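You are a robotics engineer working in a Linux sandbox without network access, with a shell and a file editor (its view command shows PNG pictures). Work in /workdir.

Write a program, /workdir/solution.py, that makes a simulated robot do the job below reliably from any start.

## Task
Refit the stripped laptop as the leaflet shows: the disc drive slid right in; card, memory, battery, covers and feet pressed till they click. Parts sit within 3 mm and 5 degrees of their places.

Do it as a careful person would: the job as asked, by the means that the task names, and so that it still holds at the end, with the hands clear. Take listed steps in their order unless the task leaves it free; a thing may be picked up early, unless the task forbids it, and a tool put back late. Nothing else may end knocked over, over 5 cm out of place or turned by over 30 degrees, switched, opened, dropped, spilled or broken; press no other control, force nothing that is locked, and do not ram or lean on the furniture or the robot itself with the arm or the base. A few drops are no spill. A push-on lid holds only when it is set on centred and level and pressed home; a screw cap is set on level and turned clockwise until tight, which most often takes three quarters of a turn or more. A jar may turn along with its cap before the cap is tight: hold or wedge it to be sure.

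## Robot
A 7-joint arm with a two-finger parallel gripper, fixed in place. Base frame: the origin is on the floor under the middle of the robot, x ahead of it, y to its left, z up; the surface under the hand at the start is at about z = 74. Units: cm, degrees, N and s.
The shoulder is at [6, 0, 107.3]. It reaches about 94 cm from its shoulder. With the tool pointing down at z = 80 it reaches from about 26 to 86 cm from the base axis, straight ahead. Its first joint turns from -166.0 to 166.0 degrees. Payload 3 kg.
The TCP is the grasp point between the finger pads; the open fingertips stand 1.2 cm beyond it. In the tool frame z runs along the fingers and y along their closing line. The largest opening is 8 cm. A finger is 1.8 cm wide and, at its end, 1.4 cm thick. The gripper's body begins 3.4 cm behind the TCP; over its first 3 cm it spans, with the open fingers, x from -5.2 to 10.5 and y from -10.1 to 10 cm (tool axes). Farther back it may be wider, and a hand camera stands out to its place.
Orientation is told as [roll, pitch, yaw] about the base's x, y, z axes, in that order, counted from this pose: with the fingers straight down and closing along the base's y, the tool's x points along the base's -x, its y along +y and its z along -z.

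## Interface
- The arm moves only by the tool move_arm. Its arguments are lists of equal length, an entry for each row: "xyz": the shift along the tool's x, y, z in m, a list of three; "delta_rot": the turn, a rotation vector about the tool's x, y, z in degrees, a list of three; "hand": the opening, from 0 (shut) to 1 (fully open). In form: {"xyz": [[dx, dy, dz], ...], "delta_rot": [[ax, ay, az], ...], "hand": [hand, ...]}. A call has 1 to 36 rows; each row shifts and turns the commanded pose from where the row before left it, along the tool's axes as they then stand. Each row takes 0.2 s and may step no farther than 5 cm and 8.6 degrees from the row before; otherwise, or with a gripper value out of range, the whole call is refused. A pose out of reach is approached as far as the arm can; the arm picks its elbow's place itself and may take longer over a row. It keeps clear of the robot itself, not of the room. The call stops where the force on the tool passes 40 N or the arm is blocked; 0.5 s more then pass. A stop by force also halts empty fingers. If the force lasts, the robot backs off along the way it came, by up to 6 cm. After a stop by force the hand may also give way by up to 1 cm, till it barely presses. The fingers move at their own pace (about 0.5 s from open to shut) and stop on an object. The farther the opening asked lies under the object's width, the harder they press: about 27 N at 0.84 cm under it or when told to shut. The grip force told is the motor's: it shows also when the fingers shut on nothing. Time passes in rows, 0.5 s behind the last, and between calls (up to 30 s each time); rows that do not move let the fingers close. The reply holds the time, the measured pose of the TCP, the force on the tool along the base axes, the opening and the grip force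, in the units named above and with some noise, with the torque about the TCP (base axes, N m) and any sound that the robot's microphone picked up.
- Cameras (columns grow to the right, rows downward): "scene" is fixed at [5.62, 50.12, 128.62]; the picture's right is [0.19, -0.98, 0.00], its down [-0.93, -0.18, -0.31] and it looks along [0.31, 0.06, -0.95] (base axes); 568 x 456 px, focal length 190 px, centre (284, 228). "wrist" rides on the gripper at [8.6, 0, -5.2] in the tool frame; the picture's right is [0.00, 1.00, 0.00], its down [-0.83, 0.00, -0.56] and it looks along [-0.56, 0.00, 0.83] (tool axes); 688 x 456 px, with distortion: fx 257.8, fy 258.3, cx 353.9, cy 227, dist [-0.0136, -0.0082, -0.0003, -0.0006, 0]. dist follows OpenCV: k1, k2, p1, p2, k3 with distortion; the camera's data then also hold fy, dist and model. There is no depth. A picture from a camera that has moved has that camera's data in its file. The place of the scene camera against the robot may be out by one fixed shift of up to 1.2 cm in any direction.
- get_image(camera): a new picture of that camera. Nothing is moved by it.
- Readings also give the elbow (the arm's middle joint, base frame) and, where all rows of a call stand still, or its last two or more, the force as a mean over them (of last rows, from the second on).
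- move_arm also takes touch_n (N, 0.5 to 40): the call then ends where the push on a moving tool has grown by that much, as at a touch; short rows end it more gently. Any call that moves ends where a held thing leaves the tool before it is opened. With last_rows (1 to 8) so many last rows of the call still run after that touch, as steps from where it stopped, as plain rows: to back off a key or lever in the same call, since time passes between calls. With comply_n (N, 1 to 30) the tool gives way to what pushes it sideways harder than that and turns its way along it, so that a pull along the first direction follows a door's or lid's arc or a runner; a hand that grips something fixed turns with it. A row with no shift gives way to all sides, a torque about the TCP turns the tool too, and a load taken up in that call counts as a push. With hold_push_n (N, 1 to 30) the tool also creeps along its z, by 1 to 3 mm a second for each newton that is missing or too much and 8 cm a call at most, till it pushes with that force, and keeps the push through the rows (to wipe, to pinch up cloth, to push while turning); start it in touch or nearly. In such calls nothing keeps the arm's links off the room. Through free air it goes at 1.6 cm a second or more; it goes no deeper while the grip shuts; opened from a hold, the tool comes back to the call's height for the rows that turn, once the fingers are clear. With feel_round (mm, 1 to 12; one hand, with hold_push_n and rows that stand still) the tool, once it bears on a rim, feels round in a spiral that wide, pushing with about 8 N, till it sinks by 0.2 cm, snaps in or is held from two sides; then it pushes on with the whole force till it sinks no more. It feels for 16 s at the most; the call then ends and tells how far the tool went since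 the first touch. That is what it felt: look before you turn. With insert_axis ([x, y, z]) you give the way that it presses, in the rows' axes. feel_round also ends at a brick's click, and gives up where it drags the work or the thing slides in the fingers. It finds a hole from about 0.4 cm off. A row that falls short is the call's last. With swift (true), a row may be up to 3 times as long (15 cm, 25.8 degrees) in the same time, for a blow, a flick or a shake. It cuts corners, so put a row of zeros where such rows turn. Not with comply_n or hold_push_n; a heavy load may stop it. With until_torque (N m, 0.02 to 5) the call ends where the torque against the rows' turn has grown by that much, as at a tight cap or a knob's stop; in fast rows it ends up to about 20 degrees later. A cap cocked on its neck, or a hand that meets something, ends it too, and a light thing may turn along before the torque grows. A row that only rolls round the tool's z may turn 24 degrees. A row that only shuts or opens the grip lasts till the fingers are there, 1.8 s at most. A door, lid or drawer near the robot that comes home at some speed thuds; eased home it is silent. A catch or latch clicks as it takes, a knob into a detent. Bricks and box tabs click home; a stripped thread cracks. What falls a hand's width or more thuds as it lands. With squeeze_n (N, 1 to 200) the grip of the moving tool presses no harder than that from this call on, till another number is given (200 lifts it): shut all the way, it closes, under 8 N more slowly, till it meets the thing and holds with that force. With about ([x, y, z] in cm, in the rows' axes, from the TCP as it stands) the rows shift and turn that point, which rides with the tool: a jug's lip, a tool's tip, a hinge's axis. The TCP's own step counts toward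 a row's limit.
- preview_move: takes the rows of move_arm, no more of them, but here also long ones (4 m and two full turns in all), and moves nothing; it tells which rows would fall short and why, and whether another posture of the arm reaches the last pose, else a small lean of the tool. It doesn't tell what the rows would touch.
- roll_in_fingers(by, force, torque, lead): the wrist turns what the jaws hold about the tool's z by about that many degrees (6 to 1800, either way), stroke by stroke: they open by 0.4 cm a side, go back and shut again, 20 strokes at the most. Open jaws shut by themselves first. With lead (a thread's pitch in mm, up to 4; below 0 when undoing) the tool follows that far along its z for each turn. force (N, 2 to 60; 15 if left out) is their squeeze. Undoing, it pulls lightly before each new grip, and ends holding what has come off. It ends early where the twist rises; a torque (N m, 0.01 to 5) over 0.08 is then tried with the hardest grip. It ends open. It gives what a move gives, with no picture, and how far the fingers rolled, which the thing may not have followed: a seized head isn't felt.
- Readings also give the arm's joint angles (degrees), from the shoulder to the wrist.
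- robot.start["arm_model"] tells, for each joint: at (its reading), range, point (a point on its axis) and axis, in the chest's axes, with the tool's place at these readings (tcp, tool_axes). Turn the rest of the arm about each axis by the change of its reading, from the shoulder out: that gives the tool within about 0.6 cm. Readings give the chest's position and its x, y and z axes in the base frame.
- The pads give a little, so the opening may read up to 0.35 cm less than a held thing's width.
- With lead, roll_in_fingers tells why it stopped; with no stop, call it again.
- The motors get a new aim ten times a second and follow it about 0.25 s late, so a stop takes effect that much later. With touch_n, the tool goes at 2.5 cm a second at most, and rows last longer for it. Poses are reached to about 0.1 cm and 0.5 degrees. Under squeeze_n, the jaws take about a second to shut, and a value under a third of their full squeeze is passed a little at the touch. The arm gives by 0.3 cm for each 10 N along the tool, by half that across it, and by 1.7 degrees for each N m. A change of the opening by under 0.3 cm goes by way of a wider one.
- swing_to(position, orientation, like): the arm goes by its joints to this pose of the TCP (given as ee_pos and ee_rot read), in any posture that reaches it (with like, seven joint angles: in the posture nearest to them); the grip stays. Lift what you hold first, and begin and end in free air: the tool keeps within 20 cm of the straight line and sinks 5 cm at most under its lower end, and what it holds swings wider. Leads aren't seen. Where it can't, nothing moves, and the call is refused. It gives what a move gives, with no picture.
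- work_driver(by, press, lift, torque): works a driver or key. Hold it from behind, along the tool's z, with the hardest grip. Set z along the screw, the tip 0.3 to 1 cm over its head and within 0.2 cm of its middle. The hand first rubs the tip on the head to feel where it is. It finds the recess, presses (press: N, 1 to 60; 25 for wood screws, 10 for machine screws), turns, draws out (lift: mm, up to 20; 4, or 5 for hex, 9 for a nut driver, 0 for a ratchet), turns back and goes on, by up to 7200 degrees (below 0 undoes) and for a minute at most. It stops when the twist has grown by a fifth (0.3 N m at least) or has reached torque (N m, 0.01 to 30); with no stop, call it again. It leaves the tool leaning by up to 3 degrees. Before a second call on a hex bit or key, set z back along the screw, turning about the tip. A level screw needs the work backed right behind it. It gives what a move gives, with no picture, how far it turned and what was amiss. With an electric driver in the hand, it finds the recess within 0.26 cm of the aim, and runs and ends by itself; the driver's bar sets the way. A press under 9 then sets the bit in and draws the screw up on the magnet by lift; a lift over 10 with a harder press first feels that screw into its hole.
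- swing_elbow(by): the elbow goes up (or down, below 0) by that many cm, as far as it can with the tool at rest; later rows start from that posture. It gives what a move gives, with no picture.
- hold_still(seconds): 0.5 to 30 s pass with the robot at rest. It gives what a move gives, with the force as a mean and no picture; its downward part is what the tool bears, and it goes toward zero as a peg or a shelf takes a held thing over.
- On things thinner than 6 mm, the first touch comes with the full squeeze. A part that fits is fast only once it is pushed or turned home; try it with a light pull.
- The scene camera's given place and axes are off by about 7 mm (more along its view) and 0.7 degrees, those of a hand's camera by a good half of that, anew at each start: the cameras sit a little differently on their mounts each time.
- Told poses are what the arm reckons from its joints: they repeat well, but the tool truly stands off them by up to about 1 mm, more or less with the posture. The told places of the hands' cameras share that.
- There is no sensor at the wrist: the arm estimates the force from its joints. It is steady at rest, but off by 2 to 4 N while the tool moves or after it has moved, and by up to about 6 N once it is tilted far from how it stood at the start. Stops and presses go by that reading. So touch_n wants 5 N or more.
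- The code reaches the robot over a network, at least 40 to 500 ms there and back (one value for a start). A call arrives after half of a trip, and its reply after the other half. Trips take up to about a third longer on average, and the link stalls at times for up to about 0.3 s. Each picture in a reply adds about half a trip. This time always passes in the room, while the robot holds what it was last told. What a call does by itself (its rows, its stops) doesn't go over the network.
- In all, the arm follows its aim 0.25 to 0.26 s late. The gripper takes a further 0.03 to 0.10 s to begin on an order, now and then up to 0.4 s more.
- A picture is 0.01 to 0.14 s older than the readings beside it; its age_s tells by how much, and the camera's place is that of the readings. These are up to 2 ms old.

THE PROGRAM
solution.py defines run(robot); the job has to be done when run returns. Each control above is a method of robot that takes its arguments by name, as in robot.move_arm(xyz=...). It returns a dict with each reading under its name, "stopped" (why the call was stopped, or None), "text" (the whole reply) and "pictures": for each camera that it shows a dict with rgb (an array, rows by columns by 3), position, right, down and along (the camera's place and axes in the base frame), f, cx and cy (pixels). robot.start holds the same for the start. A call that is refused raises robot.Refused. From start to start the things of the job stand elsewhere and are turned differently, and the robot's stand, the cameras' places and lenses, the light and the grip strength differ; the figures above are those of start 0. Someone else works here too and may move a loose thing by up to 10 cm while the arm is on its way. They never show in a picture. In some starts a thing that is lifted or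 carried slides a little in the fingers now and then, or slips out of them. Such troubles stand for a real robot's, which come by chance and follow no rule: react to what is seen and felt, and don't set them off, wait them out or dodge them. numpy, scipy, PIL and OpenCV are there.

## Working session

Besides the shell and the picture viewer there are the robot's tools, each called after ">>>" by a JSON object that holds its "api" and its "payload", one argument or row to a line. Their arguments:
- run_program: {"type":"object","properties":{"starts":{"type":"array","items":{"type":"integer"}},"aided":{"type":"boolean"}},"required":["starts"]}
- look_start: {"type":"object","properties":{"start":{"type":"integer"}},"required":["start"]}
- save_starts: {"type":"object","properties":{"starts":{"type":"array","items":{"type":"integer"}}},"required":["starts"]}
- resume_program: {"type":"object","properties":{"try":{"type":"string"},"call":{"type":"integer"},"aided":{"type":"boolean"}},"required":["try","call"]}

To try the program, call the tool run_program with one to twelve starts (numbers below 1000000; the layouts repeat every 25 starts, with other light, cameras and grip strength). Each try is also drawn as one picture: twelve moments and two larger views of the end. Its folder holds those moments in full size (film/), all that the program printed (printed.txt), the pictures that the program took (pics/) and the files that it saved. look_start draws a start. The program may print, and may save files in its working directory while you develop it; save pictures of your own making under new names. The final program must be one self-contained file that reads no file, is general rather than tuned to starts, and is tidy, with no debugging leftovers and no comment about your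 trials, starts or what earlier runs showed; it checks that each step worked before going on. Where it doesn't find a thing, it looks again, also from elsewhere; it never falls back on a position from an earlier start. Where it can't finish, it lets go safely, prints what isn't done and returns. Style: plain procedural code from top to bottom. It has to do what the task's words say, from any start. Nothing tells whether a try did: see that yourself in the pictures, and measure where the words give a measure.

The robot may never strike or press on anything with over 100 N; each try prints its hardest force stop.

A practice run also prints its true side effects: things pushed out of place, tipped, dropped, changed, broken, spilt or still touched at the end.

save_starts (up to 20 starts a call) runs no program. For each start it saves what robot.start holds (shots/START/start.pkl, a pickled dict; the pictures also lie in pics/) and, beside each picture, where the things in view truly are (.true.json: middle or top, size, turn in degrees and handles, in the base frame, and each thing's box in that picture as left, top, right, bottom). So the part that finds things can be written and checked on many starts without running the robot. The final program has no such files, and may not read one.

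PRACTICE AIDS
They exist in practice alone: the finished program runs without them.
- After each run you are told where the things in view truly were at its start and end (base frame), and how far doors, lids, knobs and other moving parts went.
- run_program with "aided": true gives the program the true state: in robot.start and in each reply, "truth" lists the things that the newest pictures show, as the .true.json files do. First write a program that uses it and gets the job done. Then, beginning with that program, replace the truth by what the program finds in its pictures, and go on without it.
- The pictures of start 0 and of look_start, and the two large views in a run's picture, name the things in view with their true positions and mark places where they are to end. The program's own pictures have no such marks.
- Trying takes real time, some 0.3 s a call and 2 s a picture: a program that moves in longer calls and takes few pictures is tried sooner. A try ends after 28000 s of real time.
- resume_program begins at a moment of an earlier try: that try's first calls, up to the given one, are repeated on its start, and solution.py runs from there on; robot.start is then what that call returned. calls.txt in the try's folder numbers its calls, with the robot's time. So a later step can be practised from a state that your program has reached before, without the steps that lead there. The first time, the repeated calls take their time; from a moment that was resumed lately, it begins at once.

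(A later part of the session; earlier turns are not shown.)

```bash
cd /workdir && cat src/20_vision.py src/25_colour.py; cat dev/dbg.py; cat dev/mkd.sh dev/mk.sh dev/lg.sh
```

```text
# ---------------------------------------------------------------- fitting shapes to the edges in pictures

def camera_of(picture):
    left, _, right = np.linalg.svd(np.array([picture["right"], picture["down"], picture["along"]]).T)
    T = pose(picture["position"])
    T[:3, :3] = left @ right
    return T


def make_view(picture):
    lens = (picture["f"], picture.get("fy", picture["f"]), picture["cx"], picture["cy"])
    return {"image": cv2.GaussianBlur(np.asarray(picture["rgb"], np.float32), (0, 0), 0.6), "lens": lens,
            "dist": np.asarray(picture.get("dist", np.zeros(5)), float), "camera": camera_of(picture), "blockers": []}


def project(view, points):
    local = (points - view["camera"][:3, 3]) @ view["camera"][:3, :3]
    depth = np.maximum(local[..., 2], 0.01)
    x, y = local[..., 0] / depth, local[..., 1] / depth
    (fx, fy, cx, cy), (k1, k2, p1, p2, k3) = view["lens"], view["dist"]
    r = np.minimum(x * x + y * y, 4.0)
    xc, yc = np.clip(x, -2, 2), np.clip(y, -2, 2)
    scale = 1 + r * (k1 + r * (k2 + r * k3))
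    return np.stack([fx * (x * scale + 2 * p1 * xc * yc + p2 * (r + 2 * xc * xc)) + cx,
                     fy * (y * scale + 2 * p2 * xc * yc + p1 * (r + 2 * yc * yc)) + cy], -1)


def sample(image, pixels):
    pixels = np.clip(pixels, -5, 2000).astype(np.float32)
    return cv2.remap(image, pixels[..., 0], pixels[..., 1], cv2.INTER_LINEAR, borderMode=cv2.BORDER_REPLICATE)


def in_sight(view, points, blockers):
    """Which points lie in the picture with no box of the blockers, pairs of shape and pose, before them."""
    pixels = project(view, points)
    seen = np.all((pixels > 4) & (pixels < np.array(view["image"].shape[1::-1]) - 5), axis=-1)
    for blocker, T in list(blockers) + view["blockers"]:
        eye = apply(inverse(T), view["camera"][:3, 3])
        rays = apply(inverse(T), points[seen]) - eye + 1e-9
        clear = np.ones(len(rays), bool)
        for low, high in blocker["solids"]:
            a, b = (low + 0.012 - eye) / rays, (high - 0.012 - eye) / rays
            enter, leave = np.minimum(a, b).max(1), np.maximum(a, b).min(1)
            clear &= (enter >= leave) | (enter > 1) | (leave < 0)
        seen[seen] = clear
    return seen


def match_edges(view, thing, T, blockers, reach):
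    """For each edge point in sight: how far off the picture's edge is (px), how clear it is, and px per cm of shift."""
    points = apply(T, thing["points"])
    seen = in_sight(view, points, [(thing, T)] + list(blockers))
    points = points[seen]
    if not len(points):
        return points, points, np.zeros(0), np.zeros(0), seen
    pixels = project(view, points)
    slopes = np.stack([project(view, points + 0.01 * axis) - pixels for axis in np.eye(3)], -1) * 100
    along = np.einsum("nij,nj->ni", slopes, thing["tangents"][seen] @ T[:3, :3].T)
    along /= np.linalg.norm(along, axis=1, keepdims=True) + 1e-9
    across = along[:, ::-1] * [1, -1]
    steps = np.arange(-np.ceil(reach) - 1.5, np.ceil(reach) + 1.6, 0.5)
    probes = pixels[:, None] + steps[:, None] * across[:, None]
    profile = sum(sample(view["image"], probes + k * along[:, None]) for k in (-3, -1.5, 0, 1.5, 3)) / 5
    strength = np.linalg.norm(profile[:, 3:] - profile[:, :-3], axis=2)
    before, peak, after = strength[:, :-2], strength[:, 1:-1], strength[:, 2:]
    offsets = steps[2:-3] + 0.25 + 0.25 * np.clip((after - before) / np.maximum(2 * peak - before - after, 1e-6), -1, 1)
    contrast = peak / (4 + 0.06 * profile.mean((1, 2)))[:, None] * ((peak >= before) & (peak > after))
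    best = np.arange(len(points)), np.argmax(np.sqrt(contrast) * np.exp(-(offsets / reach) ** 2), axis=1)
    clarity = contrast[best] ** 3 / (1 + contrast[best] ** 3)
    return points, np.einsum("ni,nij->nj", across, slopes), offsets[best], clarity, seen


def trust(offsets, clarity, reach):
    return clarity / (1 + (offsets / (0.35 * reach)) ** 2) ** 2


def fit(thing, T, views, slack, blockers=(), reaches=(5, 4, 3, 2, 2, 1.5, 1.5), axes=np.eye(3)):
    """The pose near T that lays the thing's edges on those in the views, and the share of its edges found there.

    slack tells how far T may be off: three shifts and three turns along the given axes.
    """
    basis = np.kron(np.eye(2), axes)
    prior = basis @ np.diag(1 / np.square(slack)) @ basis.T
    guess, support = T, 0.0
    for reach in reaches:
        matches = [match_edges(view, thing, T, blockers, reach)[:4] for view in views]
        points, slopes, offsets, clarity = (np.concatenate(column) for column in zip(*matches))
        if len(points) < 8:
            return guess, 0.0
        rows = np.c_[slopes, np.radians(np.cross(points - T[:3, 3], slopes))]
        weighted = rows.T * trust(offsets, clarity, reach)
        T = moved(T, np.linalg.solve(weighted @ rows + prior, weighted @ offsets + prior @ gap(T, guess)))
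        support = float(np.mean(clarity * np.exp(-offsets ** 2 / 1.5)))
    return T, support


# ---------------------------------------------------------------- finding shapes by their colours

def within(values, low, high, soft):
    return np.clip(np.minimum(values - low, high - values) / soft + 0.5, 0, 1)


def white_of(views):
    """The colour of the pale grey surfaces that fill much of the views."""
    pixels = np.concatenate([view["image"][::4, ::4].reshape(-1, 3) for view in views])
    pixels = pixels[pixels.min(1) > 0.7 * pixels.max(1)]
    low, high = np.percentile(pixels.sum(1), [72, 94])
    return np.median(pixels[(pixels.sum(1) >= low) & (pixels.sum(1) <= high)], axis=0)


def unblocked(view, blockers):
    """A mask of the pixels that no box of the blockers covers."""
    mask = np.ones(view["image"].shape[:2], np.uint8)
    for blocker, T in blockers:
        for low, high in blocker["solids"]:
            points = apply(T, grid(*[np.linspace(a, b, 2 + int((b - a) / 3)) for a, b in zip(low, high)]))
            points = points[apply(inverse(view["camera"]), points)[:, 2] > 0.5]
            if len(points):
                cv2.fillConvexPoly(mask, cv2.convexHull(project(view, points).astype(np.int32)), 0)
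    return cv2.erode(mask, np.ones((5, 5)), borderValue=0)


def without(views, blockers):
    """The views with what the blockers cover blanked out of their colour maps."""
    return [dict(view, colours=view["colours"] * unblocked(view, blockers)[..., None]) for view in views]


def classify(view, white):
    """Gives the view a map of how well each pixel suits each of the colours; its last layer tells what isn't hidden."""
    logs = np.log((view["image"] + 4) / (white + 4)).astype(np.float32)
    light, red, blue = logs.mean(2), logs[..., 0] - logs[..., 1], logs[..., 2] - logs[..., 1]
    bluish = within(red, -9, -0.13, 0.1) * within(blue, 0.11, 9, 0.08)
    window = np.ones((int(3.8 * view["lens"][0] / max(8, view["camera"][2, 3] - BENCH)) | 1,) * 2)
    dents = [cv2.morphologyEx(cv2.blur(layer, (3, 3)), cv2.MORPH_BLACKHAT, window) for layer in (light, bluish)]
    ground = cv2.morphologyEx(cv2.blur(light, (3, 3)), cv2.MORPH_OPEN, window)
    stands_out = np.max([within(dents[0], 0.13, 9, 0.12), within(dents[1], 0.5, 9, 0.4),
                         within(light - ground, 0.25, 9, 0.15) * within(ground, -9, -0.8, 0.2)], axis=0)
    pen = np.ones((len(window) // 8 + 2 | 1,) * 2)
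    strokes = cv2.dilate(within(cv2.morphologyEx(light, cv2.MORPH_TOPHAT, pen), 0.25, 9, 0.15) * within(ground, -9, -0.55, 0.2), pen)
    neutral = within(red, -0.13, 0.14, 0.08) * within(blue, -0.13, 0.14, 0.08)
    pale = within(red, -0.1, 0.14, 0.08) * within(blue, -0.24, 0.12, 0.08)
    layers = [neutral * within(light, -9, -0.72, 0.3),
              neutral * (0.15 + 0.85 * strokes),
              pale * within(light, -0.42, 9, 0.3),
              neutral * within(light, -0.85, 9, 0.3),
              within(red, -9, -0.13, 0.12) * within(blue, -9, -0.08, 0.12),
              within(red, -0.08, 0.32, 0.12) * within(blue, -9, -0.27, 0.12),
              within(red, 0.22, 9, 0.14) * within(blue, -0.6, -0.02, 0.12),
              bluish,
              neutral * within(light, -1.2, 0.05, 0.15) * stands_out,
              np.ones_like(light)]
    view["colours"] = (np.stack(layers, -1) * 255).astype(np.uint8) * unblocked(view, view["blockers"])[..., None]
    return view


def in_clutter(thing):
    """The shape as it is sought on other things, where it need not stand out from its surroundings."""
    return dict(thing, spots=[(*thing["spots"][0][:2], 0.06)] + thing["spots"][1:])


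def layers_at(view, points, layers):
    """The colour maps at these points, weighted by how steeply the view looks down on them."""
    rays = view["camera"][:3, 3] - points
    steepness = (rays[..., 2] / np.linalg.norm(rays, axis=-1)).astype(np.float32) ** 6
    x, y = np.moveaxis(np.clip(project(view, points) + 0.5, 0, np.array(view["image"].shape[1::-1]) - 1).astype(int), -1, 0)
    return view["colours"][y[..., None], x[..., None], layers] * steepness[..., None]


def blend(thing, shares):
    """One score from the share of each group of spots that shows its colour: the first must not, all others must."""
    shares = [1 - shares[0]] + list(shares[1:])
    return np.exp(sum(weight * np.log(0.03 + np.clip(share, 0, 0.97)) for share, (_, _, weight) in zip(shares, thing["spots"])))


def likeness(thing, poses, views):
    """How well the views show the thing's colours at each of the poses, from 0 to 1."""
    spots = np.concatenate([points for points, _, _ in thing["spots"]])
    layers = np.array([(colour, -1) for points, colour, _ in thing["spots"] for _ in points])
    spots = spots @ poses[:, :3, :3].transpose(0, 2, 1) + poses[:, None, :3, 3]
    total = sum(layers_at(view, spots, layers) for view in views) + [0.003, 0.01]
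    groups = np.split(total[..., 0] / total[..., 1], np.cumsum([len(group[0]) for group in thing["spots"]])[:-1], axis=1)
    return blend(thing, [group.mean(1) for group in groups])


def chart(views, frame, bounds, cell):
    """The colour maps of the views, laid together on the level plane of the frame."""
    x, y = np.meshgrid(np.arange(bounds[0], bounds[1], cell), np.arange(bounds[2], bounds[3], cell))
    points = apply(frame, np.stack([x, y, 0 * x], -1))
    total = sum(layers_at(view, points, np.arange(len(COLOURS) + 1)) for view in views)
    layers = total / (total[..., -1:] + 0.001)
    return {"layers": layers.astype(np.float32), "points": points, "cell": cell, "yaw": yaw_of(frame)}


def candidates(thing, plan, count):
    """The places on a chart, best first, that look most like the thing from above, each with its score."""
    rim = thing["spots"][0][0]
    reach = np.linalg.norm(rim[:, :2], axis=1).max()
    half = int(reach / plan["cell"]) + 2
    layers = [cv2.GaussianBlur(plan["layers"][..., colour], (0, 0), 0.7) for _, colour, _ in thing["spots"]]
    layers[0] += 0.3 * (1 - plan["layers"][..., -1])
    best, best_yaw = np.zeros((2,) + layers[0].shape)
    for yaw in range(0, 360, 15 if reach < 6 else 5):
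        shares = []
        for (points, _, _), layer in zip(thing["spots"], layers):
            x, y = np.round(apply(pose(yaw=yaw), points)[:, :2] / plan["cell"] + half).astype(int).T
            kernel = np.zeros((2 * half + 1, 2 * half + 1), np.float32)
            np.add.at(kernel, (y, x), 1 / len(points))
            shares.append(cv2.filter2D(layer, -1, kernel))
        score = blend(thing, shares)
        best, best_yaw = np.maximum(score, best), np.where(score > best, yaw, best_yaw)
    found = []
    for _ in range(count):
        y, x = np.unravel_index(np.argmax(best), best.shape)
        found.append((best[y, x], pose(plan["points"][y, x] - [0, 0, rim[0, 2]], plan["yaw"] + best_yaw[y, x])))
        cv2.circle(best, (int(x), int(y)), int(max(2.5, 0.6 * reach) / plan["cell"]), -1.0, -1)
    return found


def colour_fit(thing, T, views, spread):
    """The pose at which the views best show the thing's colours, by a random search that narrows from the spread."""
    chance = np.random.default_rng(0)
    middle, scatter = np.zeros(6), np.diag(np.square(spread))
    for count in (500, 250, 250, 150, 150, 150):
        steps = chance.multivariate_normal(middle, scatter, count)
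        poses = np.tile(T, (count, 1, 1))
        poses[:, :3, :3] = Rotation.from_rotvec(steps[:, 3:], degrees=True).as_matrix() @ T[:3, :3]
        poses[:, :3, 3] += steps[:, :3]
        scores = likeness(thing, poses, views) - 0.002 * np.square(steps / spread).sum(1)
        best = steps[np.argsort(-scores)[:count // 10]]
        middle, scatter = best.mean(0), 1.2 * np.cov(best.T) + 0.1 * scatter
    return moved(T, middle)


def slide(thing, T, views, spread, blockers):
    """The pose, shifted on the level by up to spread, at which most of the thing's edges show contrast; and their share."""
    ticks = np.linspace(-spread, spread, 2 * int(spread / 0.12) + 1)
    shifts = np.stack(np.meshgrid(ticks, ticks, 0), -1).reshape(-1, 1, 3)
    total, count = np.zeros(len(shifts)), 10
    for view in views:
        points = apply(T, thing["points"])
        seen = in_sight(view, points, [(thing, T)] + list(blockers))
        if seen.any():
            points, tangents = points[seen], thing["tangents"][seen] @ T[:3, :3].T
            along = project(view, points + 0.01 * tangents) - project(view, points)
            across = 1.5 * along[:, ::-1] * [1, -1] / (np.linalg.norm(along, axis=1, keepdims=True) + 1e-9)
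            pixels = project(view, points + shifts)
            one, other = sample(view["image"], pixels + across), sample(view["image"], pixels - across)
            contrast = np.square(one - other).sum(2) / (8 + 0.06 * (one + other).mean(2)) ** 2
            total, count = total + (contrast / (1 + contrast)).sum(1), count + len(points)
    return pose(shifts[np.argmax(total), 0]) @ T, total.max() / count


def best_fit(thing, guesses, views, slack, blockers=()):
    """The best edge fit from any of the guesses: its pose, its support, and the likeness of its colours."""
    guesses = sorted((slide(thing, T, views, slack[0], blockers) for T in guesses), key=lambda guess: -guess[1])
    fits = [fit(thing, T, views, slack, blockers, reaches=(6, 5, 4, 3, 2, 1.5)) for T, _ in guesses[:6]]
    colours = likeness(thing, np.array([T for T, _ in fits]), views)
    best = int(np.argmax([support for _, support in fits] + colours))
    return *fit(thing, fits[best][0], views, slack, blockers, reaches=(3, 2, 1.5, 1.5)), colours[best]




# ======== debug layer
import pickle,time,os,sys,traceback
np.set_printoptions(suppress=True,linewidth=220,precision=2)
_BASE=['stopped','text','time','ee_pos','ee_rot','contact_force','torque','gripper_width','gripper_force','joint angles','elbow',"joints allow a turn about the tool's z of",'chest position','chest axes','truth','pictures','mean force','stops so far','arm_model']
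_D=dict(n=0,depth=0,log=None,job=None,sum=[],t0=time.time())
def _log(*a): print('  '*_D['depth']+' '.join(str(x) for x in a),file=_D['log'],flush=True)
def _rel(T):
    R=inverse(_D['job']['laptop'])@T;return np.r_[R[:3,3],gap(np.eye(4),pose(yaw=-yaw_of(R))@R)[3:5],yaw_of(R)]
def _fmt(x):
    if isinstance(x,np.ndarray) and x.shape==(4,4): return str(_rel(x if x[2,2]>-.3 else x@FLIP))
    if isinstance(x,dict): return x.get('name','v%s'%x.get('id','') if 'image' in x else '')
    if isinstance(x,(list,tuple)): return '('+','.join(_fmt(i) for i in x[:5])+')'
    if isinstance(x,(float,np.floating)): return '%.2f'%x
    return str(x)
class _R:
    def __init__(s,r): s.r=r;s.start=r.start;s.Refused=r.Refused
    def __getattr__(s,n):
        def f(**k):
            try: r=getattr(s.r,n)(**k)
            except s.r.Refused as e: _log('REFUSED',n,str(e)[:200]);raise
            _D['n']+=1;_D['last']=r
            if 'left the tool' in str(r.get('stopped'))+r['text']: _D['sum'].append('SLIP#%d'%_D['n'])
            if 'limit at' in str(r.get('stopped')): _D['sum'].append('FORCE#%d'%_D['n'])
            if r.get('heard'): _D['sum'].append(r['heard'])
            if time.time()-_D['t0']>LIMIT: raise SystemExit('time limit')
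            ex=[(a[:40],str(v)[:110]) for a,v in r.items() if a not in _BASE]+([r['stopped'][:80]] if r.get('stopped') and n!='move_arm' else [])
            if n!='get_image' and(n=='move_arm' or ex):
                L=_D['job']['laptop'];_log('#%d'%_D['n'],n[:2],'t%.0f'%r['time'],_rel(tool_of(r)@FLIP),'F',(np.array(r.get('mean force',r['contact_force']))@L[:3,:3]).round(1),'w',r['gripper_width'],*ex)
            return r
        return f
def _wrap(name,args=True):
    g=globals()[name]
    def f(*a,**k):
        if args:_log(name,*[_fmt(x) for x in a[1:]]);_D['depth']+=1
        h0=_D['job']['hold']
        try: r=g(*a,**k)
        finally: _D['depth']-=args
        job=_D['job']
        if name=='track_held' and job['hold'] is not None and h0 is not None and (length(gap(h0,job['hold'])[:3])>.22 or length(gap(h0,job['hold'])[3:])>4): _D['sum'].append('slid#%d%s'%(_D['n'],gap(h0,job['hold'])[[0,2,4]].round(2).tolist()))
        if name=='track_held' and job['hold'] is None: _log('LOST')
        elif name=='track_held': _log('held',gap(np.eye(4),FLIP@job['hold']@pose(yaw=-yaw_of(FLIP@job['hold']))),'yaw %.1f'%yaw_of(FLIP@job['hold']),'s %.2f'%job['held support'],'at',_fmt(a[1]['pose']),_fmt(a[2]),r)
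        elif name=='track_laptop': _log('laptop',job['laptop'][:3,3],'%.2f'%yaw_of(job['laptop']),'s %.2f'%_D['sup'],_fmt(a[1]),r)
        elif name=='choose_grasp': _log('grasp',None if r is None else (r[0],_fmt(a[1]['pose']@r[1]),r[3],'lift',release_height(job,a[1],r[1],r[2])))
        elif name=='pin_down': _log('pin',a[1]['name'],_fmt(r),_fmt(a[3]) if len(a[3])<4 else '')
        elif name=='ease_in': _log('ease_in',_fmt(a[1]),a[3:],'left %.2f'%r)
        else: _log('->',name,_fmt(r))
        if name in('grip','put_in','press','set_aside','search','inspect','line_up_drive','start_drive','push_drive'): _D['sum'].append(name[:4]+('' if r is True or r is np.True_ or name in('press','set_aside') else ':'+','.join('%.2g'%round(x,2) for x in r) if isinstance(r,np.ndarray) else ':'+_fmt(r)))
        return r
    globals()[name]=f
for _n in('find_laptop','survey','search','locate','grip','set_aside','put_in','inspect','press','line_up_drive','start_drive','push_drive'):_wrap(_n)
for _n in('track_held','track_laptop','choose_grasp','pin_down','find_leaflet','refit','ease_in'):_wrap(_n,False)
_fit=fit
def fit(*a,**k):
    r=_fit(*a,**k);_D['sup']=r[1];return r
_travel=travel
def travel(job,T,*l):
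    r=_travel(job,T,*l)
    _D['nt']=0 if r else _D.get('nt',0)+1
    if not r:_log('no travel',_fmt(T),job['reading']['stopped'],job['reading']['joint angles'])
    if _D['nt']>8: raise SystemExit('too many failed travels')
    return r
_look=look
def look(job):
    v=_look(job);v['id']=_D['n']
    pickle.dump(dict(view={k:x for k,x in v.items() if k not in('image','colours','blockers')},rgb=cv2.imencode('.png',np.asarray(_D['last']['pictures']['wrist']['rgb'],np.uint8))[1],width=width(job),truth=_D['last'].get('truth'),job={k:x for k,x in job.items() if k not in('robot','views','reading')}),open('v%d.pkl'%_D['n'],'wb'))
    return v
def run(robot):
    _D['log']=open('log.txt','w');robot=_R(robot);t0=time.time()
    if RESUME:
        job=pickle.load(open(RESUME,'rb'));_D['n']=job.pop('n');job['robot']=robot;_D['job']=job
        for p,(n,s) in zip(job['parts'],STEPS): p['seat']=pose(s)
    else:
        job=_D['job']=begin(robot)
        if not find_laptop(job): print('NO LAPTOP');return
        survey(job);_log('parts',*['\n   %s %s'%(p['name'],_fmt(p['pose'])) for p in job['parts']])
    for _ in range(26):
        todo=[(i,part) for i,part in enumerate(job['parts']) if not(part['fitted'] or part.get('skipped') or (ONLY and i not in ONLY))]
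        if not todo: break
        i,part=todo[0]
        job['reading']={k:v for k,v in job['reading'].items() if k!='pictures'}
        pickle.dump(dict({k:x for k,x in job.items() if k!='robot'},n=_D['n']),open('job%d_%d.pkl'%(i,_D['n']),'wb'))
        _log('=====',i,part['name'],'call',_D['n']);_D['sum']=[];n0=_D['n']
        part['fitted']=fit_drive(job,part) if part['name']=='drive' else fit_part(job,part)
        part['skipped']=not part['fitted']
        if VERBOSE or not part['fitted'] or len(_D['sum'])>5 or any(w[:4] in('slid','SLIP','FORC','sear') for w in _D['sum']): print(i,part['name'],n0,'OK' if part['fitted'] else 'FAILED',*_D['sum'][:14])
        if not part['fitted'] and not GO_ON: break
    look_at(job,job['laptop'][:3,3],0,18,20)
    print('fitted',sum(bool(p['fitted']) for p in job['parts']),'clicks',sum(p['clicked'] for p in job['parts']),'calls',_D['n'],'t',job['reading']['time'],'real %.0f'%(time.time()-t0),'L',job['laptop'][:3,3],'%.2f'%yaw_of(job['laptop']))
_run=run
def run(robot):
    try: _run(robot)
    except Exception as e: print('CRASH',repr(e),[(f.name,f.lineno) for f in traceback.extract_tb(e.__traceback__) if f.name!='f'][2:])
LIMIT=900;RESUME=None;ONLY=None;GO_ON=True;VERBOSE=True
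#!/bin/bash
cd /workdir; cat src/*.py dev/dbg.py > solution.py; echo "$1" >> solution.py; python3 -m py_compile solution.py; date
#!/bin/bash
cd /workdir; cat src/*.py "$@" > solution.py; python3 -m py_compile solution.py; date
#!/bin/bash
# usage: lg.sh run from to
awk -v a=$2 -v b=$3 '{ if (match($0,/#[0-9]+ /)) n=substr($0,RSTART+1,RLENGTH-2)+0; if (n>=a && n<=b) print }' /workdir/runs/$1*/log.txt | sed -E 's/ +/ /g; s/\[ /[/g; s/; the commanded pose is now.*//' | cut -c1-${W:-150}
```

```bash
cd /workdir && dev/mkd.sh "TRIES=4;LIMIT=3000;GO_ON=False;VERBOSE=False"; df -h /workdir | tail -1; du -sh runs
```

```text
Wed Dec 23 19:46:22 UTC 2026
/dev/vda        252G  3.1G   79G   4% /
1.5G	runs
```

>>> {"api": "run_program", "payload": {
  "starts": [17,0,6,19],
  "aided": true
}}

```text
start 17: the program ran to its end; ended at 1033 s after 737 calls; force stops 8, the hardest at 40 N; side effects: none; picture: runs/024_start17/film.png
truly, at the start (base frame, cm): laptop processor middle [32.7, -10.3, 75.3], turned -90.0 degrees; heat pipe middle [58.7, 45.3, 75.9], turned -90.0 degrees; laptop fan middle [31.3, -17.5, 75.8], turned -90.0 degrees; small solid-state disk middle [40.6, -24.1, 75.7], turned 1.0 degrees; slim disc drive middle [33.2, 38.9, 76.2], turned 88.0 degrees; wireless card middle [32.8, -25.3, 75.1], turned -91.0 degrees; laptop memory stick middle [45.1, -11.0, 75.1], turned -106.0 degrees; laptop memory stick middle [40.7, -16.5, 75.4], turned -90.0 degrees; long battery pack middle [38.1, 62.1, 75.1], turned -19.0 degrees; vented bay cover middle [49.7, 42.2, 75.8], turned -90.0 degrees; plain bay cover middle [56.5, -16.2, 75.8], turned -90.0 degrees; push-in foot middle [28.4, 7.1, 74.8], turned 79.0 degrees; push-in foot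 middle [62.2, 7.1, 74.8], turned -141.0 degrees; stripped laptop middle [43.5, 14.0, 75.6], turned -90.0 degrees; leaflet middle [80.1, 9.9, 87.3], turned -86.0 degrees
truly, at the end (base frame, cm): slim disc drive middle [39.4, 24.8, 76.1], turned -90.0 degrees; long battery pack middle [52.6, 14.3, 76.3], turned -90.0 degrees; vented bay cover middle [44.3, 7.7, 77.5], turned -90.0 degrees; plain bay cover middle [36.1, 7.7, 77.5], turned -90.0 degrees; push-in foot middle [28.4, 7.1, 74.8], turned 79.0 degrees; stripped laptop middle [43.1, 14.3, 75.6], turned -90.0 degrees; leaflet middle [80.1, 9.9, 87.3], turned -86.0 degrees
0 processor 37 OK grip FORCE#67 put_ insp:-0.2,-0.01,0.06,0.79,-0.87,-0.32
3 card 186 OK grip FORCE#213 put_ insp:-0.25,0.04,0.16,-0.18,0.24,0.49 snap pres
4 memory 230 OK grip put_ insp:0.09,-0.01,0.15,-0.01,-5.8,-0.97 snap pop pres insp:-0.28,0.01,-0.01,-0.18,0.39,-0.68 snap pres
7 drive 391 OK FORCE#406 line FORCE#423 line FORCE#441 FORCE#442 line FORCE#458 line FORCE#473 line star push
10 battery 600 FAILED grip put_ grip snap pop put_ insp:0,-0.11,0,-0.81,-0.04,0.26 pres insp:-0.05,0.02,0.02,-1.1,-0.05,-0.02 pres insp:-0.04,0.17,0.01,-0.79,-0.02,-0.04
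fitted 10 clicks 5 calls 737 t 1032.6 real 756 L [43.42 14.24 74.01] -89.95

start 0: the program ran to its end; ended at 1055 s after 609 calls; force stops 1, the hardest at 40 N; side effects: none; picture: runs/024_start0/film.png
truly, at the start (base frame, cm): laptop processor middle [29.7, 22.6, 75.5], turned -56.0 degrees; heat pipe middle [9.5, 80.6, 75.9], turned -45.0 degrees; laptop fan middle [34.5, 16.8, 75.8], turned -45.0 degrees; small solid-state disk middle [45.9, 18.7, 75.7], turned 45.0 degrees; slim disc drive middle [-4.0, 62.6, 76.2], turned -45.0 degrees; wireless card middle [40.7, 12.2, 75.3], turned -48.0 degrees; laptop memory stick middle [36.0, 29.2, 75.4], turned -57.0 degrees; laptop memory stick middle [40.8, 25.2, 75.4], turned -33.0 degrees; long battery pack middle [-15.9, 78.2, 75.2], turned 130.0 degrees; vented bay cover middle [5.2, 72.0, 75.8], turned -49.0 degrees; plain bay cover middle [51.4, 35.6, 75.8], turned -45.0 degrees; push-in foot middle [59.0, 57.1, 74.8], turned 179.0 degrees; push-in foot middle [37.5, 5.7, 74.7], turned -64.0 degrees; stripped laptop middle [20.9, 47.7, 75.6], turned -45.0 degrees
truly, at the end (base frame, cm): slim disc drive middle [10.6, 52.5, 76.1], turned -45.0 degrees; long battery pack middle [27.2, 54.2, 76.3], turned -45.0 degrees; vented bay cover middle [26.0, 43.7, 77.5], turned -45.0 degrees; plain bay cover middle [20.1, 37.9, 77.5], turned -45.0 degrees; push-in foot middle [59.0, 57.1, 74.8], turned 179.0 degrees; stripped laptop middle [20.5, 47.6, 75.6], turned -45.0 degrees; leaflet middle [42.2, 77.5, 87.3], turned -45.0 degrees
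0 processor 35 OK FORCE#52 grip put_ insp:0.03,-0,0.03,0.25,-0.52,-0.2
2 heat pipe 110 OK grip slid#134[-0.37, 0.04, -6.81] put_ insp:0.17,-0.01,0.62,-2.3,2.3,0.56 pres insp:-0.04,-0.03,0.04,0.82,0.05,-0.42
4 memory 204 OK grip slid#227[-0.07, 0.37, -0.7] put_ insp:-0.02,0.01,0.12,0.12,0.63,0.15 snap pres
10 battery 466 FAILED grip put_ grip snap pop put_ insp:0,-0.06,0.04,-0.8,0.22,0.04 pres insp:-0.01,0.07,0.06,-0.92,0.03,-0.27 pres insp:-0.05,0.07,0.07,-0.97,0.38,0.05
fitted 10 clicks 5 calls 609 t 1053.8 real 709 L [20.67 47.81 74.03] -45.22

start 6: the program ran to its end; ended at 1254 s after 733 calls; force stops 4, the hardest at 40 N; side effects: none; picture: runs/024_start6/film.png
truly, at the start (base frame, cm): laptop processor middle [43.6, 14.9, 75.5], turned -52.0 degrees; heat pipe middle [23.7, 73.6, 75.9], turned -45.0 degrees; laptop fan middle [48.6, 9.8, 75.8], turned -45.0 degrees; small solid-state disk middle [60.0, 11.7, 75.7], turned 45.0 degrees; slim disc drive middle [9.3, 51.9, 76.2], turned 144.0 degrees; wireless card middle [54.4, 5.0, 75.5], turned -52.0 degrees; laptop memory stick middle [49.9, 21.5, 75.4], turned -50.0 degrees; laptop memory stick middle [56.2, 19.9, 75.3], turned -32.0 degrees; long battery pack middle [-6.6, 72.2, 74.9], turned 54.0 degrees; vented bay cover middle [19.4, 65.0, 75.8], turned -45.0 degrees; plain bay cover middle [65.5, 28.5, 75.8], turned -45.0 degrees; push-in foot middle [67.9, 15.0, 75.1], turned 106.0 degrees; push-in foot middle [66.3, 6.8, 74.8], turned -67.0 degrees; stripped laptop middle [35.0, 40.7, 75.6], turned -45.0 degrees
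truly, at the end (base frame, cm): slim disc drive middle [24.5, 45.6, 76.1], turned -45.0 degrees; long battery pack middle [41.2, 47.4, 76.3], turned -46.0 degrees; vented bay cover middle [39.9, 36.8, 77.5], turned -45.0 degrees; plain bay cover middle [34.1, 31.1, 77.5], turned -45.0 degrees; push-in foot middle [67.9, 15.0, 75.1], turned 106.0 degrees; push-in foot middle [66.3, 6.8, 74.8], turned -67.0 degrees; stripped laptop middle [34.4, 40.7, 75.6], turned -45.0 degrees; leaflet middle [54.0, 69.4, 87.3], turned -37.0 degrees
7 drive 324 OK FORCE#342 line FORCE#359 line FORCE#377 line sear FORCE#409 line sear line line star push
10 battery 596 FAILED grip put_ grip put_ insp:0,-0.14,0.04,-0.98,-0.13,-0.26 pres insp:-0.03,0.04,0.03,-0.92,-0.11,-0.41 pres insp:-0.02,0.11,0.04,-0.9,-0.08,-0.4
fitted 10 clicks 5 calls 733 t 1253.1 real 836 L [34.76 40.98 74.01] -45.23

start 19: the program ran to its end; ended at 1287 s after 892 calls; force stops 1, the hardest at 40 N; side effects: none; picture: runs/024_start19/film.png
truly, at the start (base frame, cm): laptop processor middle [44.2, 20.9, 75.3], turned -43.0 degrees; heat pipe middle [23.7, 80.6, 75.9], turned -45.0 degrees; laptop fan middle [49.0, 16.9, 75.8], turned -49.0 degrees; small solid-state disk middle [60.0, 18.7, 75.7], turned 45.0 degrees; slim disc drive middle [5.2, 66.2, 75.9], turned -139.0 degrees; wireless card middle [53.4, 11.4, 75.5], turned -47.0 degrees; laptop memory stick middle [50.0, 28.8, 75.4], turned -45.0 degrees; laptop memory stick middle [56.0, 26.7, 75.4], turned -32.0 degrees; long battery pack middle [-5.4, 76.6, 75.1], turned 66.0 degrees; vented bay cover middle [19.4, 72.1, 75.8], turned -45.0 degrees; plain bay cover middle [64.9, 35.1, 75.8], turned -45.0 degrees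; push-in foot middle [74.5, 22.2, 74.8], turned -173.0 degrees; push-in foot middle [53.8, 35.5, 75.1], turned 74.0 degrees
truly, at the end (base frame, cm): slim disc drive middle [24.9, 52.8, 76.1], turned -45.0 degrees; long battery pack middle [41.3, 54.3, 76.4], turned -45.0 degrees; vented bay cover middle [40.3, 44.0, 77.5], turned -45.0 degrees; plain bay cover middle [34.5, 38.3, 77.5], turned -45.0 degrees; push-in foot middle [50.6, 44.5, 77.5], turned 135.0 degrees; push-in foot middle [25.9, 56.1, 77.9], turned 60.0 degrees; stripped laptop middle [34.8, 47.9, 75.6], turned -45.0 degrees; leaflet middle [61.0, 74.6, 87.3], turned -47.0 degrees
0 processor 38 OK sear grip put_ insp:0.04,-0.01,0.05,0.03,-0.51,-0.13
2 heat pipe 138 OK grip:False grip:False grip put_:False set_ grip put_ insp:-0.02,0.01,0.05,0.62,-0.14,-0.33
7 drive 386 OK line FORCE#421 line line star push
10 battery 560 OK grip put_ grip put_ insp:-0,0.09,0.4,-0.54,-0.24,-0.15 snap pres
11 foot 648 FAILED sear sear grip slid#700[-0.52, 0.18, 30.72] put_:False set_ sear grip slid#752[-0.62, 0.16, 30.85] put_:False set_ grip put_:False set_
fitted 11 clicks 6 calls 892 t 1286.7 real 976 L [34.83 47.89 74.06] -45.23
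```

```bash
cd /workdir && W=150 dev/lg.sh 024_start0 466 570
```

```text
 #466 mo t821 [6.55 -7.01 6.77 -0.1 -0.2 -179.97] F [-0.4 0.6 -2.2] w 2.91
-> put_in True
===== 10 battery call 466
locate battery
 #467 mo t822 [6.54 -7.01 7.55 -0.1 -0.2 -179.97] F [-0.5 0.4 -2.6] w 2.91
 #470 mo t828 [-39.48 -8.97 12.01 0.1 9.1 111.02] F [-0.5 1.2 -1.5] w 7.97
 #473 mo t833 [-39.49 -8.98 12. 0.1 8.7 -169.08] F [-0.8 0.5 -1.8] w 7.97
 pin battery ([-47.29 -4.58 0.3 0.96 1.54 175.59],0.83) (v471,v474)
-> locate True
grasp ((0, np.float64(0.0)), '[-47.14 -4.55 2.6 0.97 -8.46 175.5 ]', 6.55, 'lift', np.float64(0.0))
grip battery (0,0.00) [19.21 -48.54 -71.72 0. -10. 45.13] 4.75 6.55
 #476 mo t838 [-46.79 -4.51 5.03 0.99 -8.3 175.7 ] F [-1.1 -0.1 0.3] w 6.58
 -> refit ([-47.36 -4.56 0.29 0.95 1.49 175.61],0.83)
 #478 mo t841 [-47.11 -4.59 3.42 0.99 -8.3 175.7 ] F [-1.1 -0.9 0.9] w 6.58
 #479 mo t842 [-47.1 -4.45 3.39 0.99 -8.3 175.7 ] F [-0.8 -1.3 0.2] w 6.58
 #480 mo t843 [-47.08 -4.58 3.44 0.89 -8.3 175.7 ] F [-0.9 -0.6 0. ] w 6.58
 #481 mo t844 [-47.08 -4.58 3.41 0.99 -8.3 175.7 ] F [-1.1 -0.6 0. ] w 6.58
 #482 mo t845 [-47.13 -4.53 3.13 0.99 -8.3 175.7 ] F [-0.8 -0.4 0.4] w 6.58
 #483 mo t847 [-47.15 -4.52 2.88 0.99 -8.3 175.7 ] F [-1.3 0.2 0.3] w 6.58
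 #484 mo t848 [-47.15 -4.49 2.52 0.99 -8.3 175.7 ] F [-1.4 -0. 0. ] w 6.58
 ease_in [-47.2 -4.53 2.59 0.95 -8.51 175.53] (np.float64(0.8),) left -0.06
 #485 mo t850 [-47.16 -4.5 2.54 0.99 -8.3 175.7 ] F [-1.4 0.1 0. ] w 4.67
-> grip True
#486 mo t851 [-47.17 -4.54 4.54 0.99 -8.3 175.7 ] F [-1.3 0.6 -3.8] w 4.67
held [-0.08 -0.02 -2.27 -0.2 9.52 0. ] yaw -0.0 s 0.84 at [-47.42 -4.54 2.29 0.75 1.28 175.68] v487 True
put_in battery
 #488 mo t854 [-47.23 -4.56 8.69 0.99 -8.3 175.7 ] F [-0.4 0.9 -2.8] w 4.67
 held [-0.02 -0.02 -2.29 -0.16 9.6 -0. ] yaw -0.1 s 0.80 at [0.04 9.9 6.16 0.01 0.13 0.08] v495 True
 laptop [20.59 47.93 74.01] -45.27 s 0.72 (v495) True
 #496 mo t867 [-0.36 9.93 5.83 0.1 -9.5 0.38] F [-0.7 1.3 -4.8] w 4.67
 held [-0.01 -0.02 -2.3 -0.05 9.55 -0. ] yaw -0.1 s 0.82 at [0.01 9.92 3.55 0.09 0.1 0.18] v497 True
 laptop [20.61 47.85 74. ] -45.50 s 0.75 (v497) True
 #498 mo t869 [-0.39 9.9 5.76 0.1 -9.5 0.11] F [-1.3 0.8 -4.4] w 4.67
 #499 mo t870 [-0.37 9.9 5.51 0.1 -9.5 0.11] F [-1.1 0.5 -3.8] w 4.67
 #500 mo t871 [-0.29 9.96 5.32 0.1 -9.2 0.11] F [0.1 0. -2.1] w 4.67
 #501 mo t872 [-0.27 9.97 5.07 0.2 -9.1 0.02] F [0.1 0.1 -0.9] w 4.67
 #502 mo t874 [-0.25 9.94 4.79 0.1 -9.1 -0.09] F [0.4 0.4 -1.3] w 4.69
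 #503 mo t875 [-0.23 9.93 4.56 0. -9.1 0. ] F [3. 1. -0.6] w 4.67
 #504 mo t876 [-0.23 9.93 4.53 0. -9.1 0. ] F [3.5 -0.4 4.3] w 4.67
 ease_in [-0.38 9.94 3.65 0.05 -9.55 0.14] (2.1, np.float64(-0.28)) left 0.87
 #505 mo t877 [-0.23 9.93 4.54 0. -9.2 0. ] F [3.1 1.2 -0.1] w 4.67
 #506 mo t879 [-0.24 9.9 4.54 0. -9.2 0. ] F [-1. 0.4 -1.3] w 6.27
 #507 mo t881 [-0.67 9.92 6.66 0. -9.2 0. ] F [-2.1 0.5 -1.7] w 6.27
-> put_in True
locate battery
 #508 mo t882 [-0.64 9.87 7.52 0. -9.1 0. ] F [-1.6 0.3 -1.2] w 6.27
 #514 mo t891 [-0.01 9.91 12.01 0.1 9. 73.89] F [-1. -0.4 -0.3] w 7.98
 #517 mo t895 [-0.01 9.87 12.01 -0.1 9.1 153.91] F [-1.6 0.7 -0.2] w 7.98
 pin battery ([-0.03 9.87 1.45 -1.15 -0.05 0.23],0.88) (v515,v518)
-> locate True
grasp ((0, np.float64(0.5)), '[-0.04 9.92 4.1 1.15 0.05 -179.77]', 5.75, 'lift', np.float64(0.48))
grip battery (0,0.50) [19.69 -48.24 -71.34 0. 0. -134.5 ] 4.75 5.75
 #520 mo t902 [-0.05 9.98 6.51 1.1 0.1 -179.8 ] F [-0.9 0.5 -0.7] w 5.78
 -> refit ([-0.06 9.89 1.45 -1.15 -0.03 0.36],0.83)
 #522 mo t904 [-0.06 9.93 4.65 1.2 0.1 -179.7 ] F [-0.4 0.1 -1.4] w 5.78
 #523 mo t906 [-0.04 9.96 4.41 1.2 0.1 -179.8 ] F [-0.3 0.4 -1.4] w 5.78
 #524 mo t907 [-0.04 9.92 4.1 1.2 0.1 -179.7 ] F [-0.8 0.6 -1. ] w 5.78
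 ease_in [-0.06 9.94 4.11 1.15 0.03 -179.64] (np.float64(0.55),) left -0.01
 #525 mo t909 [-0.03 9.91 4.11 1.1 0.1 -179.8 ] F [-0.7 0.8 -1. ] w 4.67
-> grip True
#526 mo t910 [-0.05 9.92 6.11 1.1 0.1 -179.7 ] F [-1. 0.6 -5.2] w 4.67
held [0.02 -0.02 -2.65 -0.32 -0.09 -0. ] yaw -179.9 s 0.83 at [-0.07 9.89 3.45 -0.79 -0.03 0.31] v527 True
put_in battery
 #528 mo t912 [-0.09 9.88 8.84 1.2 0.1 -179.8 ] F [-1.3 0.1 -5.2] w 4.67
 held [0.03 -0.03 -2.66 -0.51 -0.12 -0. ] yaw -179.9 s 0.88 at [0.02 9.06 6.17 0.16 0.13 -0.25] v530 True
 laptop [20.61 47.84 74.04] -45.25 s 0.86 (v530) True
 #531 mo t916 [0.06 9.03 6.26 0.4 0. 179.95] F [-1.3 -0.6 -2.7] w 4.67
 held [0.03 -0.03 -2.66 -0.72 -0.11 0. ] yaw -179.9 s 0.86 at [0.03 9.04 3.6 0.29 0.08 0.03] v532 True
 laptop [20.64 47.81 74.04] -45.28 s 0.86 (v532) True
 #533 mo t918 [0.12 8.95 6.1 0.5 -0. 179.98] F [-0.8 -0.6 -3.1] w 4.67
 #534 mo t920 [-0.05 9.05 6.16 0.4 -0. 179.98] F [-0.6 -0.6 -3.2] w 4.67
 #535 mo t921 [0.05 8.99 6.15 0.5 -0. 179.98] F [-0.6 -0.4 -3.1] w 4.67
 #536 mo t922 [0.04 8.99 5.93 0.4 -0. 179.98] F [-0.7 -0.3 -3. ] w 4.67
 #537 mo t923 [0.03 8.98 5.69 0.4 -0. 179.98] F [-0.7 -0.1 -1.7] w 4.67
 #538 mo t924 [0.03 8.98 5.44 0.5 -0. 179.98] F [-0.7 -0. -1.9] w 4.67
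 #539 mo t926 [0. 9.01 5.27 0.4 -0. 179.98] F [-1.5 0.6 -1.3] w 4.67
 #540 mo t927 [-0.01 8.99 5.17 0.3 0.1 -179.92] F [-2.8 1.4 2. ] w 4.67
 #541 mo t928 [-0.02 9.06 4.73 0.5 -0. 179.98] F [-2.8 -0.4 -0.7] w 4.67
 #542 mo t930 [-0.01 9.01 4.64 0.3 -0. -179.92] F [-2.8 0.5 1.7] w 4.67
 ease_in [0.03 9.03 4.04 0.72 0.11 179.92] (2.1, np.float64(0.4)) left 0.60
 #543 mo t931 [0.01 9.03 4.59 0.3 -0. -179.92] F [-3. -0.4 4.4] w 4.67
 #544 mo t932 [0. 9.04 4.51 0.3 -0. -179.92] F [-2.5 -0.9 7. ] w 4.67
 #545 mo t934 [-0. 9.07 4.18 0.3 -0.1 179.99] F [-2.8 -0.7 6.4] w 4.67 ('heard', 'snap')
 ease_in [0.03 9.03 4.04 0.72 0.11 179.92] (None, -0.25) left 0.14
 #546 mo t935 [0. 9.07 4.18 0.3 -0.1 179.99] F [-4. 1.8 -0.9] w 4.67
 #547 mo t937 [0.08 9.14 4.12 0.6 0.3 179.98] F [-1.1 1.3 0.5] w 5.07 ('heard', 'pop')
 #548 mo t939 [0.07 9.16 6.29 0.6 0.4 179.98] F [-1.2 0.5 -0.5] w 5.07
-> put_in True
inspect battery
 #549 mo t940 [0.1 9.12 7.47 0.6 0.4 179.98] F [-1.1 0.9 -0.9] w 5.07
 #551 mo t945 [0. 9.01 7.49 -0.1 0.2 64.09] F [-1.2 0.5 -1. ] w 7.97
 #554 mo t950 [0.01 8.99 7.5 0. -0.1 163.98] F [-0.4 0.4 0.8] w 7.97
 laptop [20.67 47.81 74.03] -45.23 s 0.53 (v552,v555) True
 pin battery ([0. 8.96 1.42 -0.78 0.21 0.03],0.82) (v552,v555)
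 -> refit ([-0. 8.96 1.42 -0.75 0.21 0.02],0.75)
 -> refit ([-0.03 8.95 1.61 -0.38 1.7 0.25],0.48)
 -> refit ([0.07 8.98 2.02 0.32 0.7 0.39],0.26)
 -> refit ([-0.02 8.94 1.44 -0.88 0.56 0.23],0.75)
 -> refit ([0.03 8.93 1.55 -7.87 0.75 0.62],0.33)
 -> refit ([-0.01 8.94 1.46 -0.83 0.71 0.25],0.71)
 -> refit ([0. 8.96 1.42 -0.76 0.2 0.02],0.75)
 -> refit ([0. 8.96 1.42 -0.8 0.22 0.04],0.76)
-> inspect [0. -0.06 0.04 -0.8 0.22 0.04]
press battery 0.45
 #557 mo t956 [-0. 9.03 7.51 0. 0. 179.83] F [-1. 0.8 -0.4] w 0.0
 #558 mo t958 [-0.03 8.97 5. 0. 0. 179.83] F [-1.3 0.1 1.3] w 0.0
 #559 mo t959 [-0.07 8.96 4.76 0. 0. 179.83] F [-1.6 0.2 1.1] w 0.0
 #560 mo t961 [-0.01 8.91 4.52 0. 0. 179.83] F [-1.1 -0.1 1. ] w 0.0
 #561 mo t962 [-0.01 8.92 4.52 0. 0. 179.83] F [-0.3 -1.6 5.7] w 0.0
 #562 mo t963 [-0.02 8.93 4.52 -0.1 -0. 179.83] F [0.7 -4.4 12.2] w 0.0
 ease_in [0. 8.96 4.47 0. 0. 180. ] (np.float64(0.5435859989996885), -0.45, 0.45) left 0.05
 #563 mo t969 [-0.05 9.12 4.52 -0.2 -0. 179.83] F [-0.1 -0.5 11.4] w 0.0
 #564 mo t971 [0.05 8.95 6.56 0. 0. 179.83] F [0.1 0.7 -1.3] w 0.0
-> press None
inspect battery
 #565 mo t972 [0.02 8.97 7.52 0. 0. 179.83] F [-0.4 0.1 -1. ] w 0.0
 #567 mo t977 [0.03 8.99 7.5 0.1 0.1 63.93] F [-0.9 0.3 -1.3] w 8.0
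 #570 mo t982 [-0. 9.01 7.49 -0.2 0.2 163.83] F [-1.3 0.4 -0.5] w 8.0
 laptop [20.68 47.79 74.03] -45.20 s 0.49 (v568,v571) True
 pin battery ([-0.04 9.09 1.45 -0.95 0.4 -0.02],0.82) (v568,v571)
 -> refit ([-0.01 9.09 1.44 -0.92 0.03 -0.27],0.76)
 -> refit ([-0.01 9.06 1.48 -1.2 0.22 -0.15],0.75)
 -> refit ([-0.02 9.06 1.86 -0.24 -0.41 -0.18],0.37)
 -> refit ([-0.03 9.08 1.5 2.93 -0.34 -0.1 ],0.40)
 -> refit ([-0. 9.04 1.51 -2.69 0.22 -0.12],0.59)
 -> refit ([-0.02 9.07 1.47 -1.17 0.25 -0.12],0.76)
 -> refit ([-0. 9.07 1.47 -1.07 0.02 -0.28],0.76)
 -> refit ([-0.04 9.09 1.45 -0.95 0.39 -0.02],0.76)
-> inspect [-0.01 0.07 0.06 -0.92 0.03 -0.27]
press battery 0.70
```

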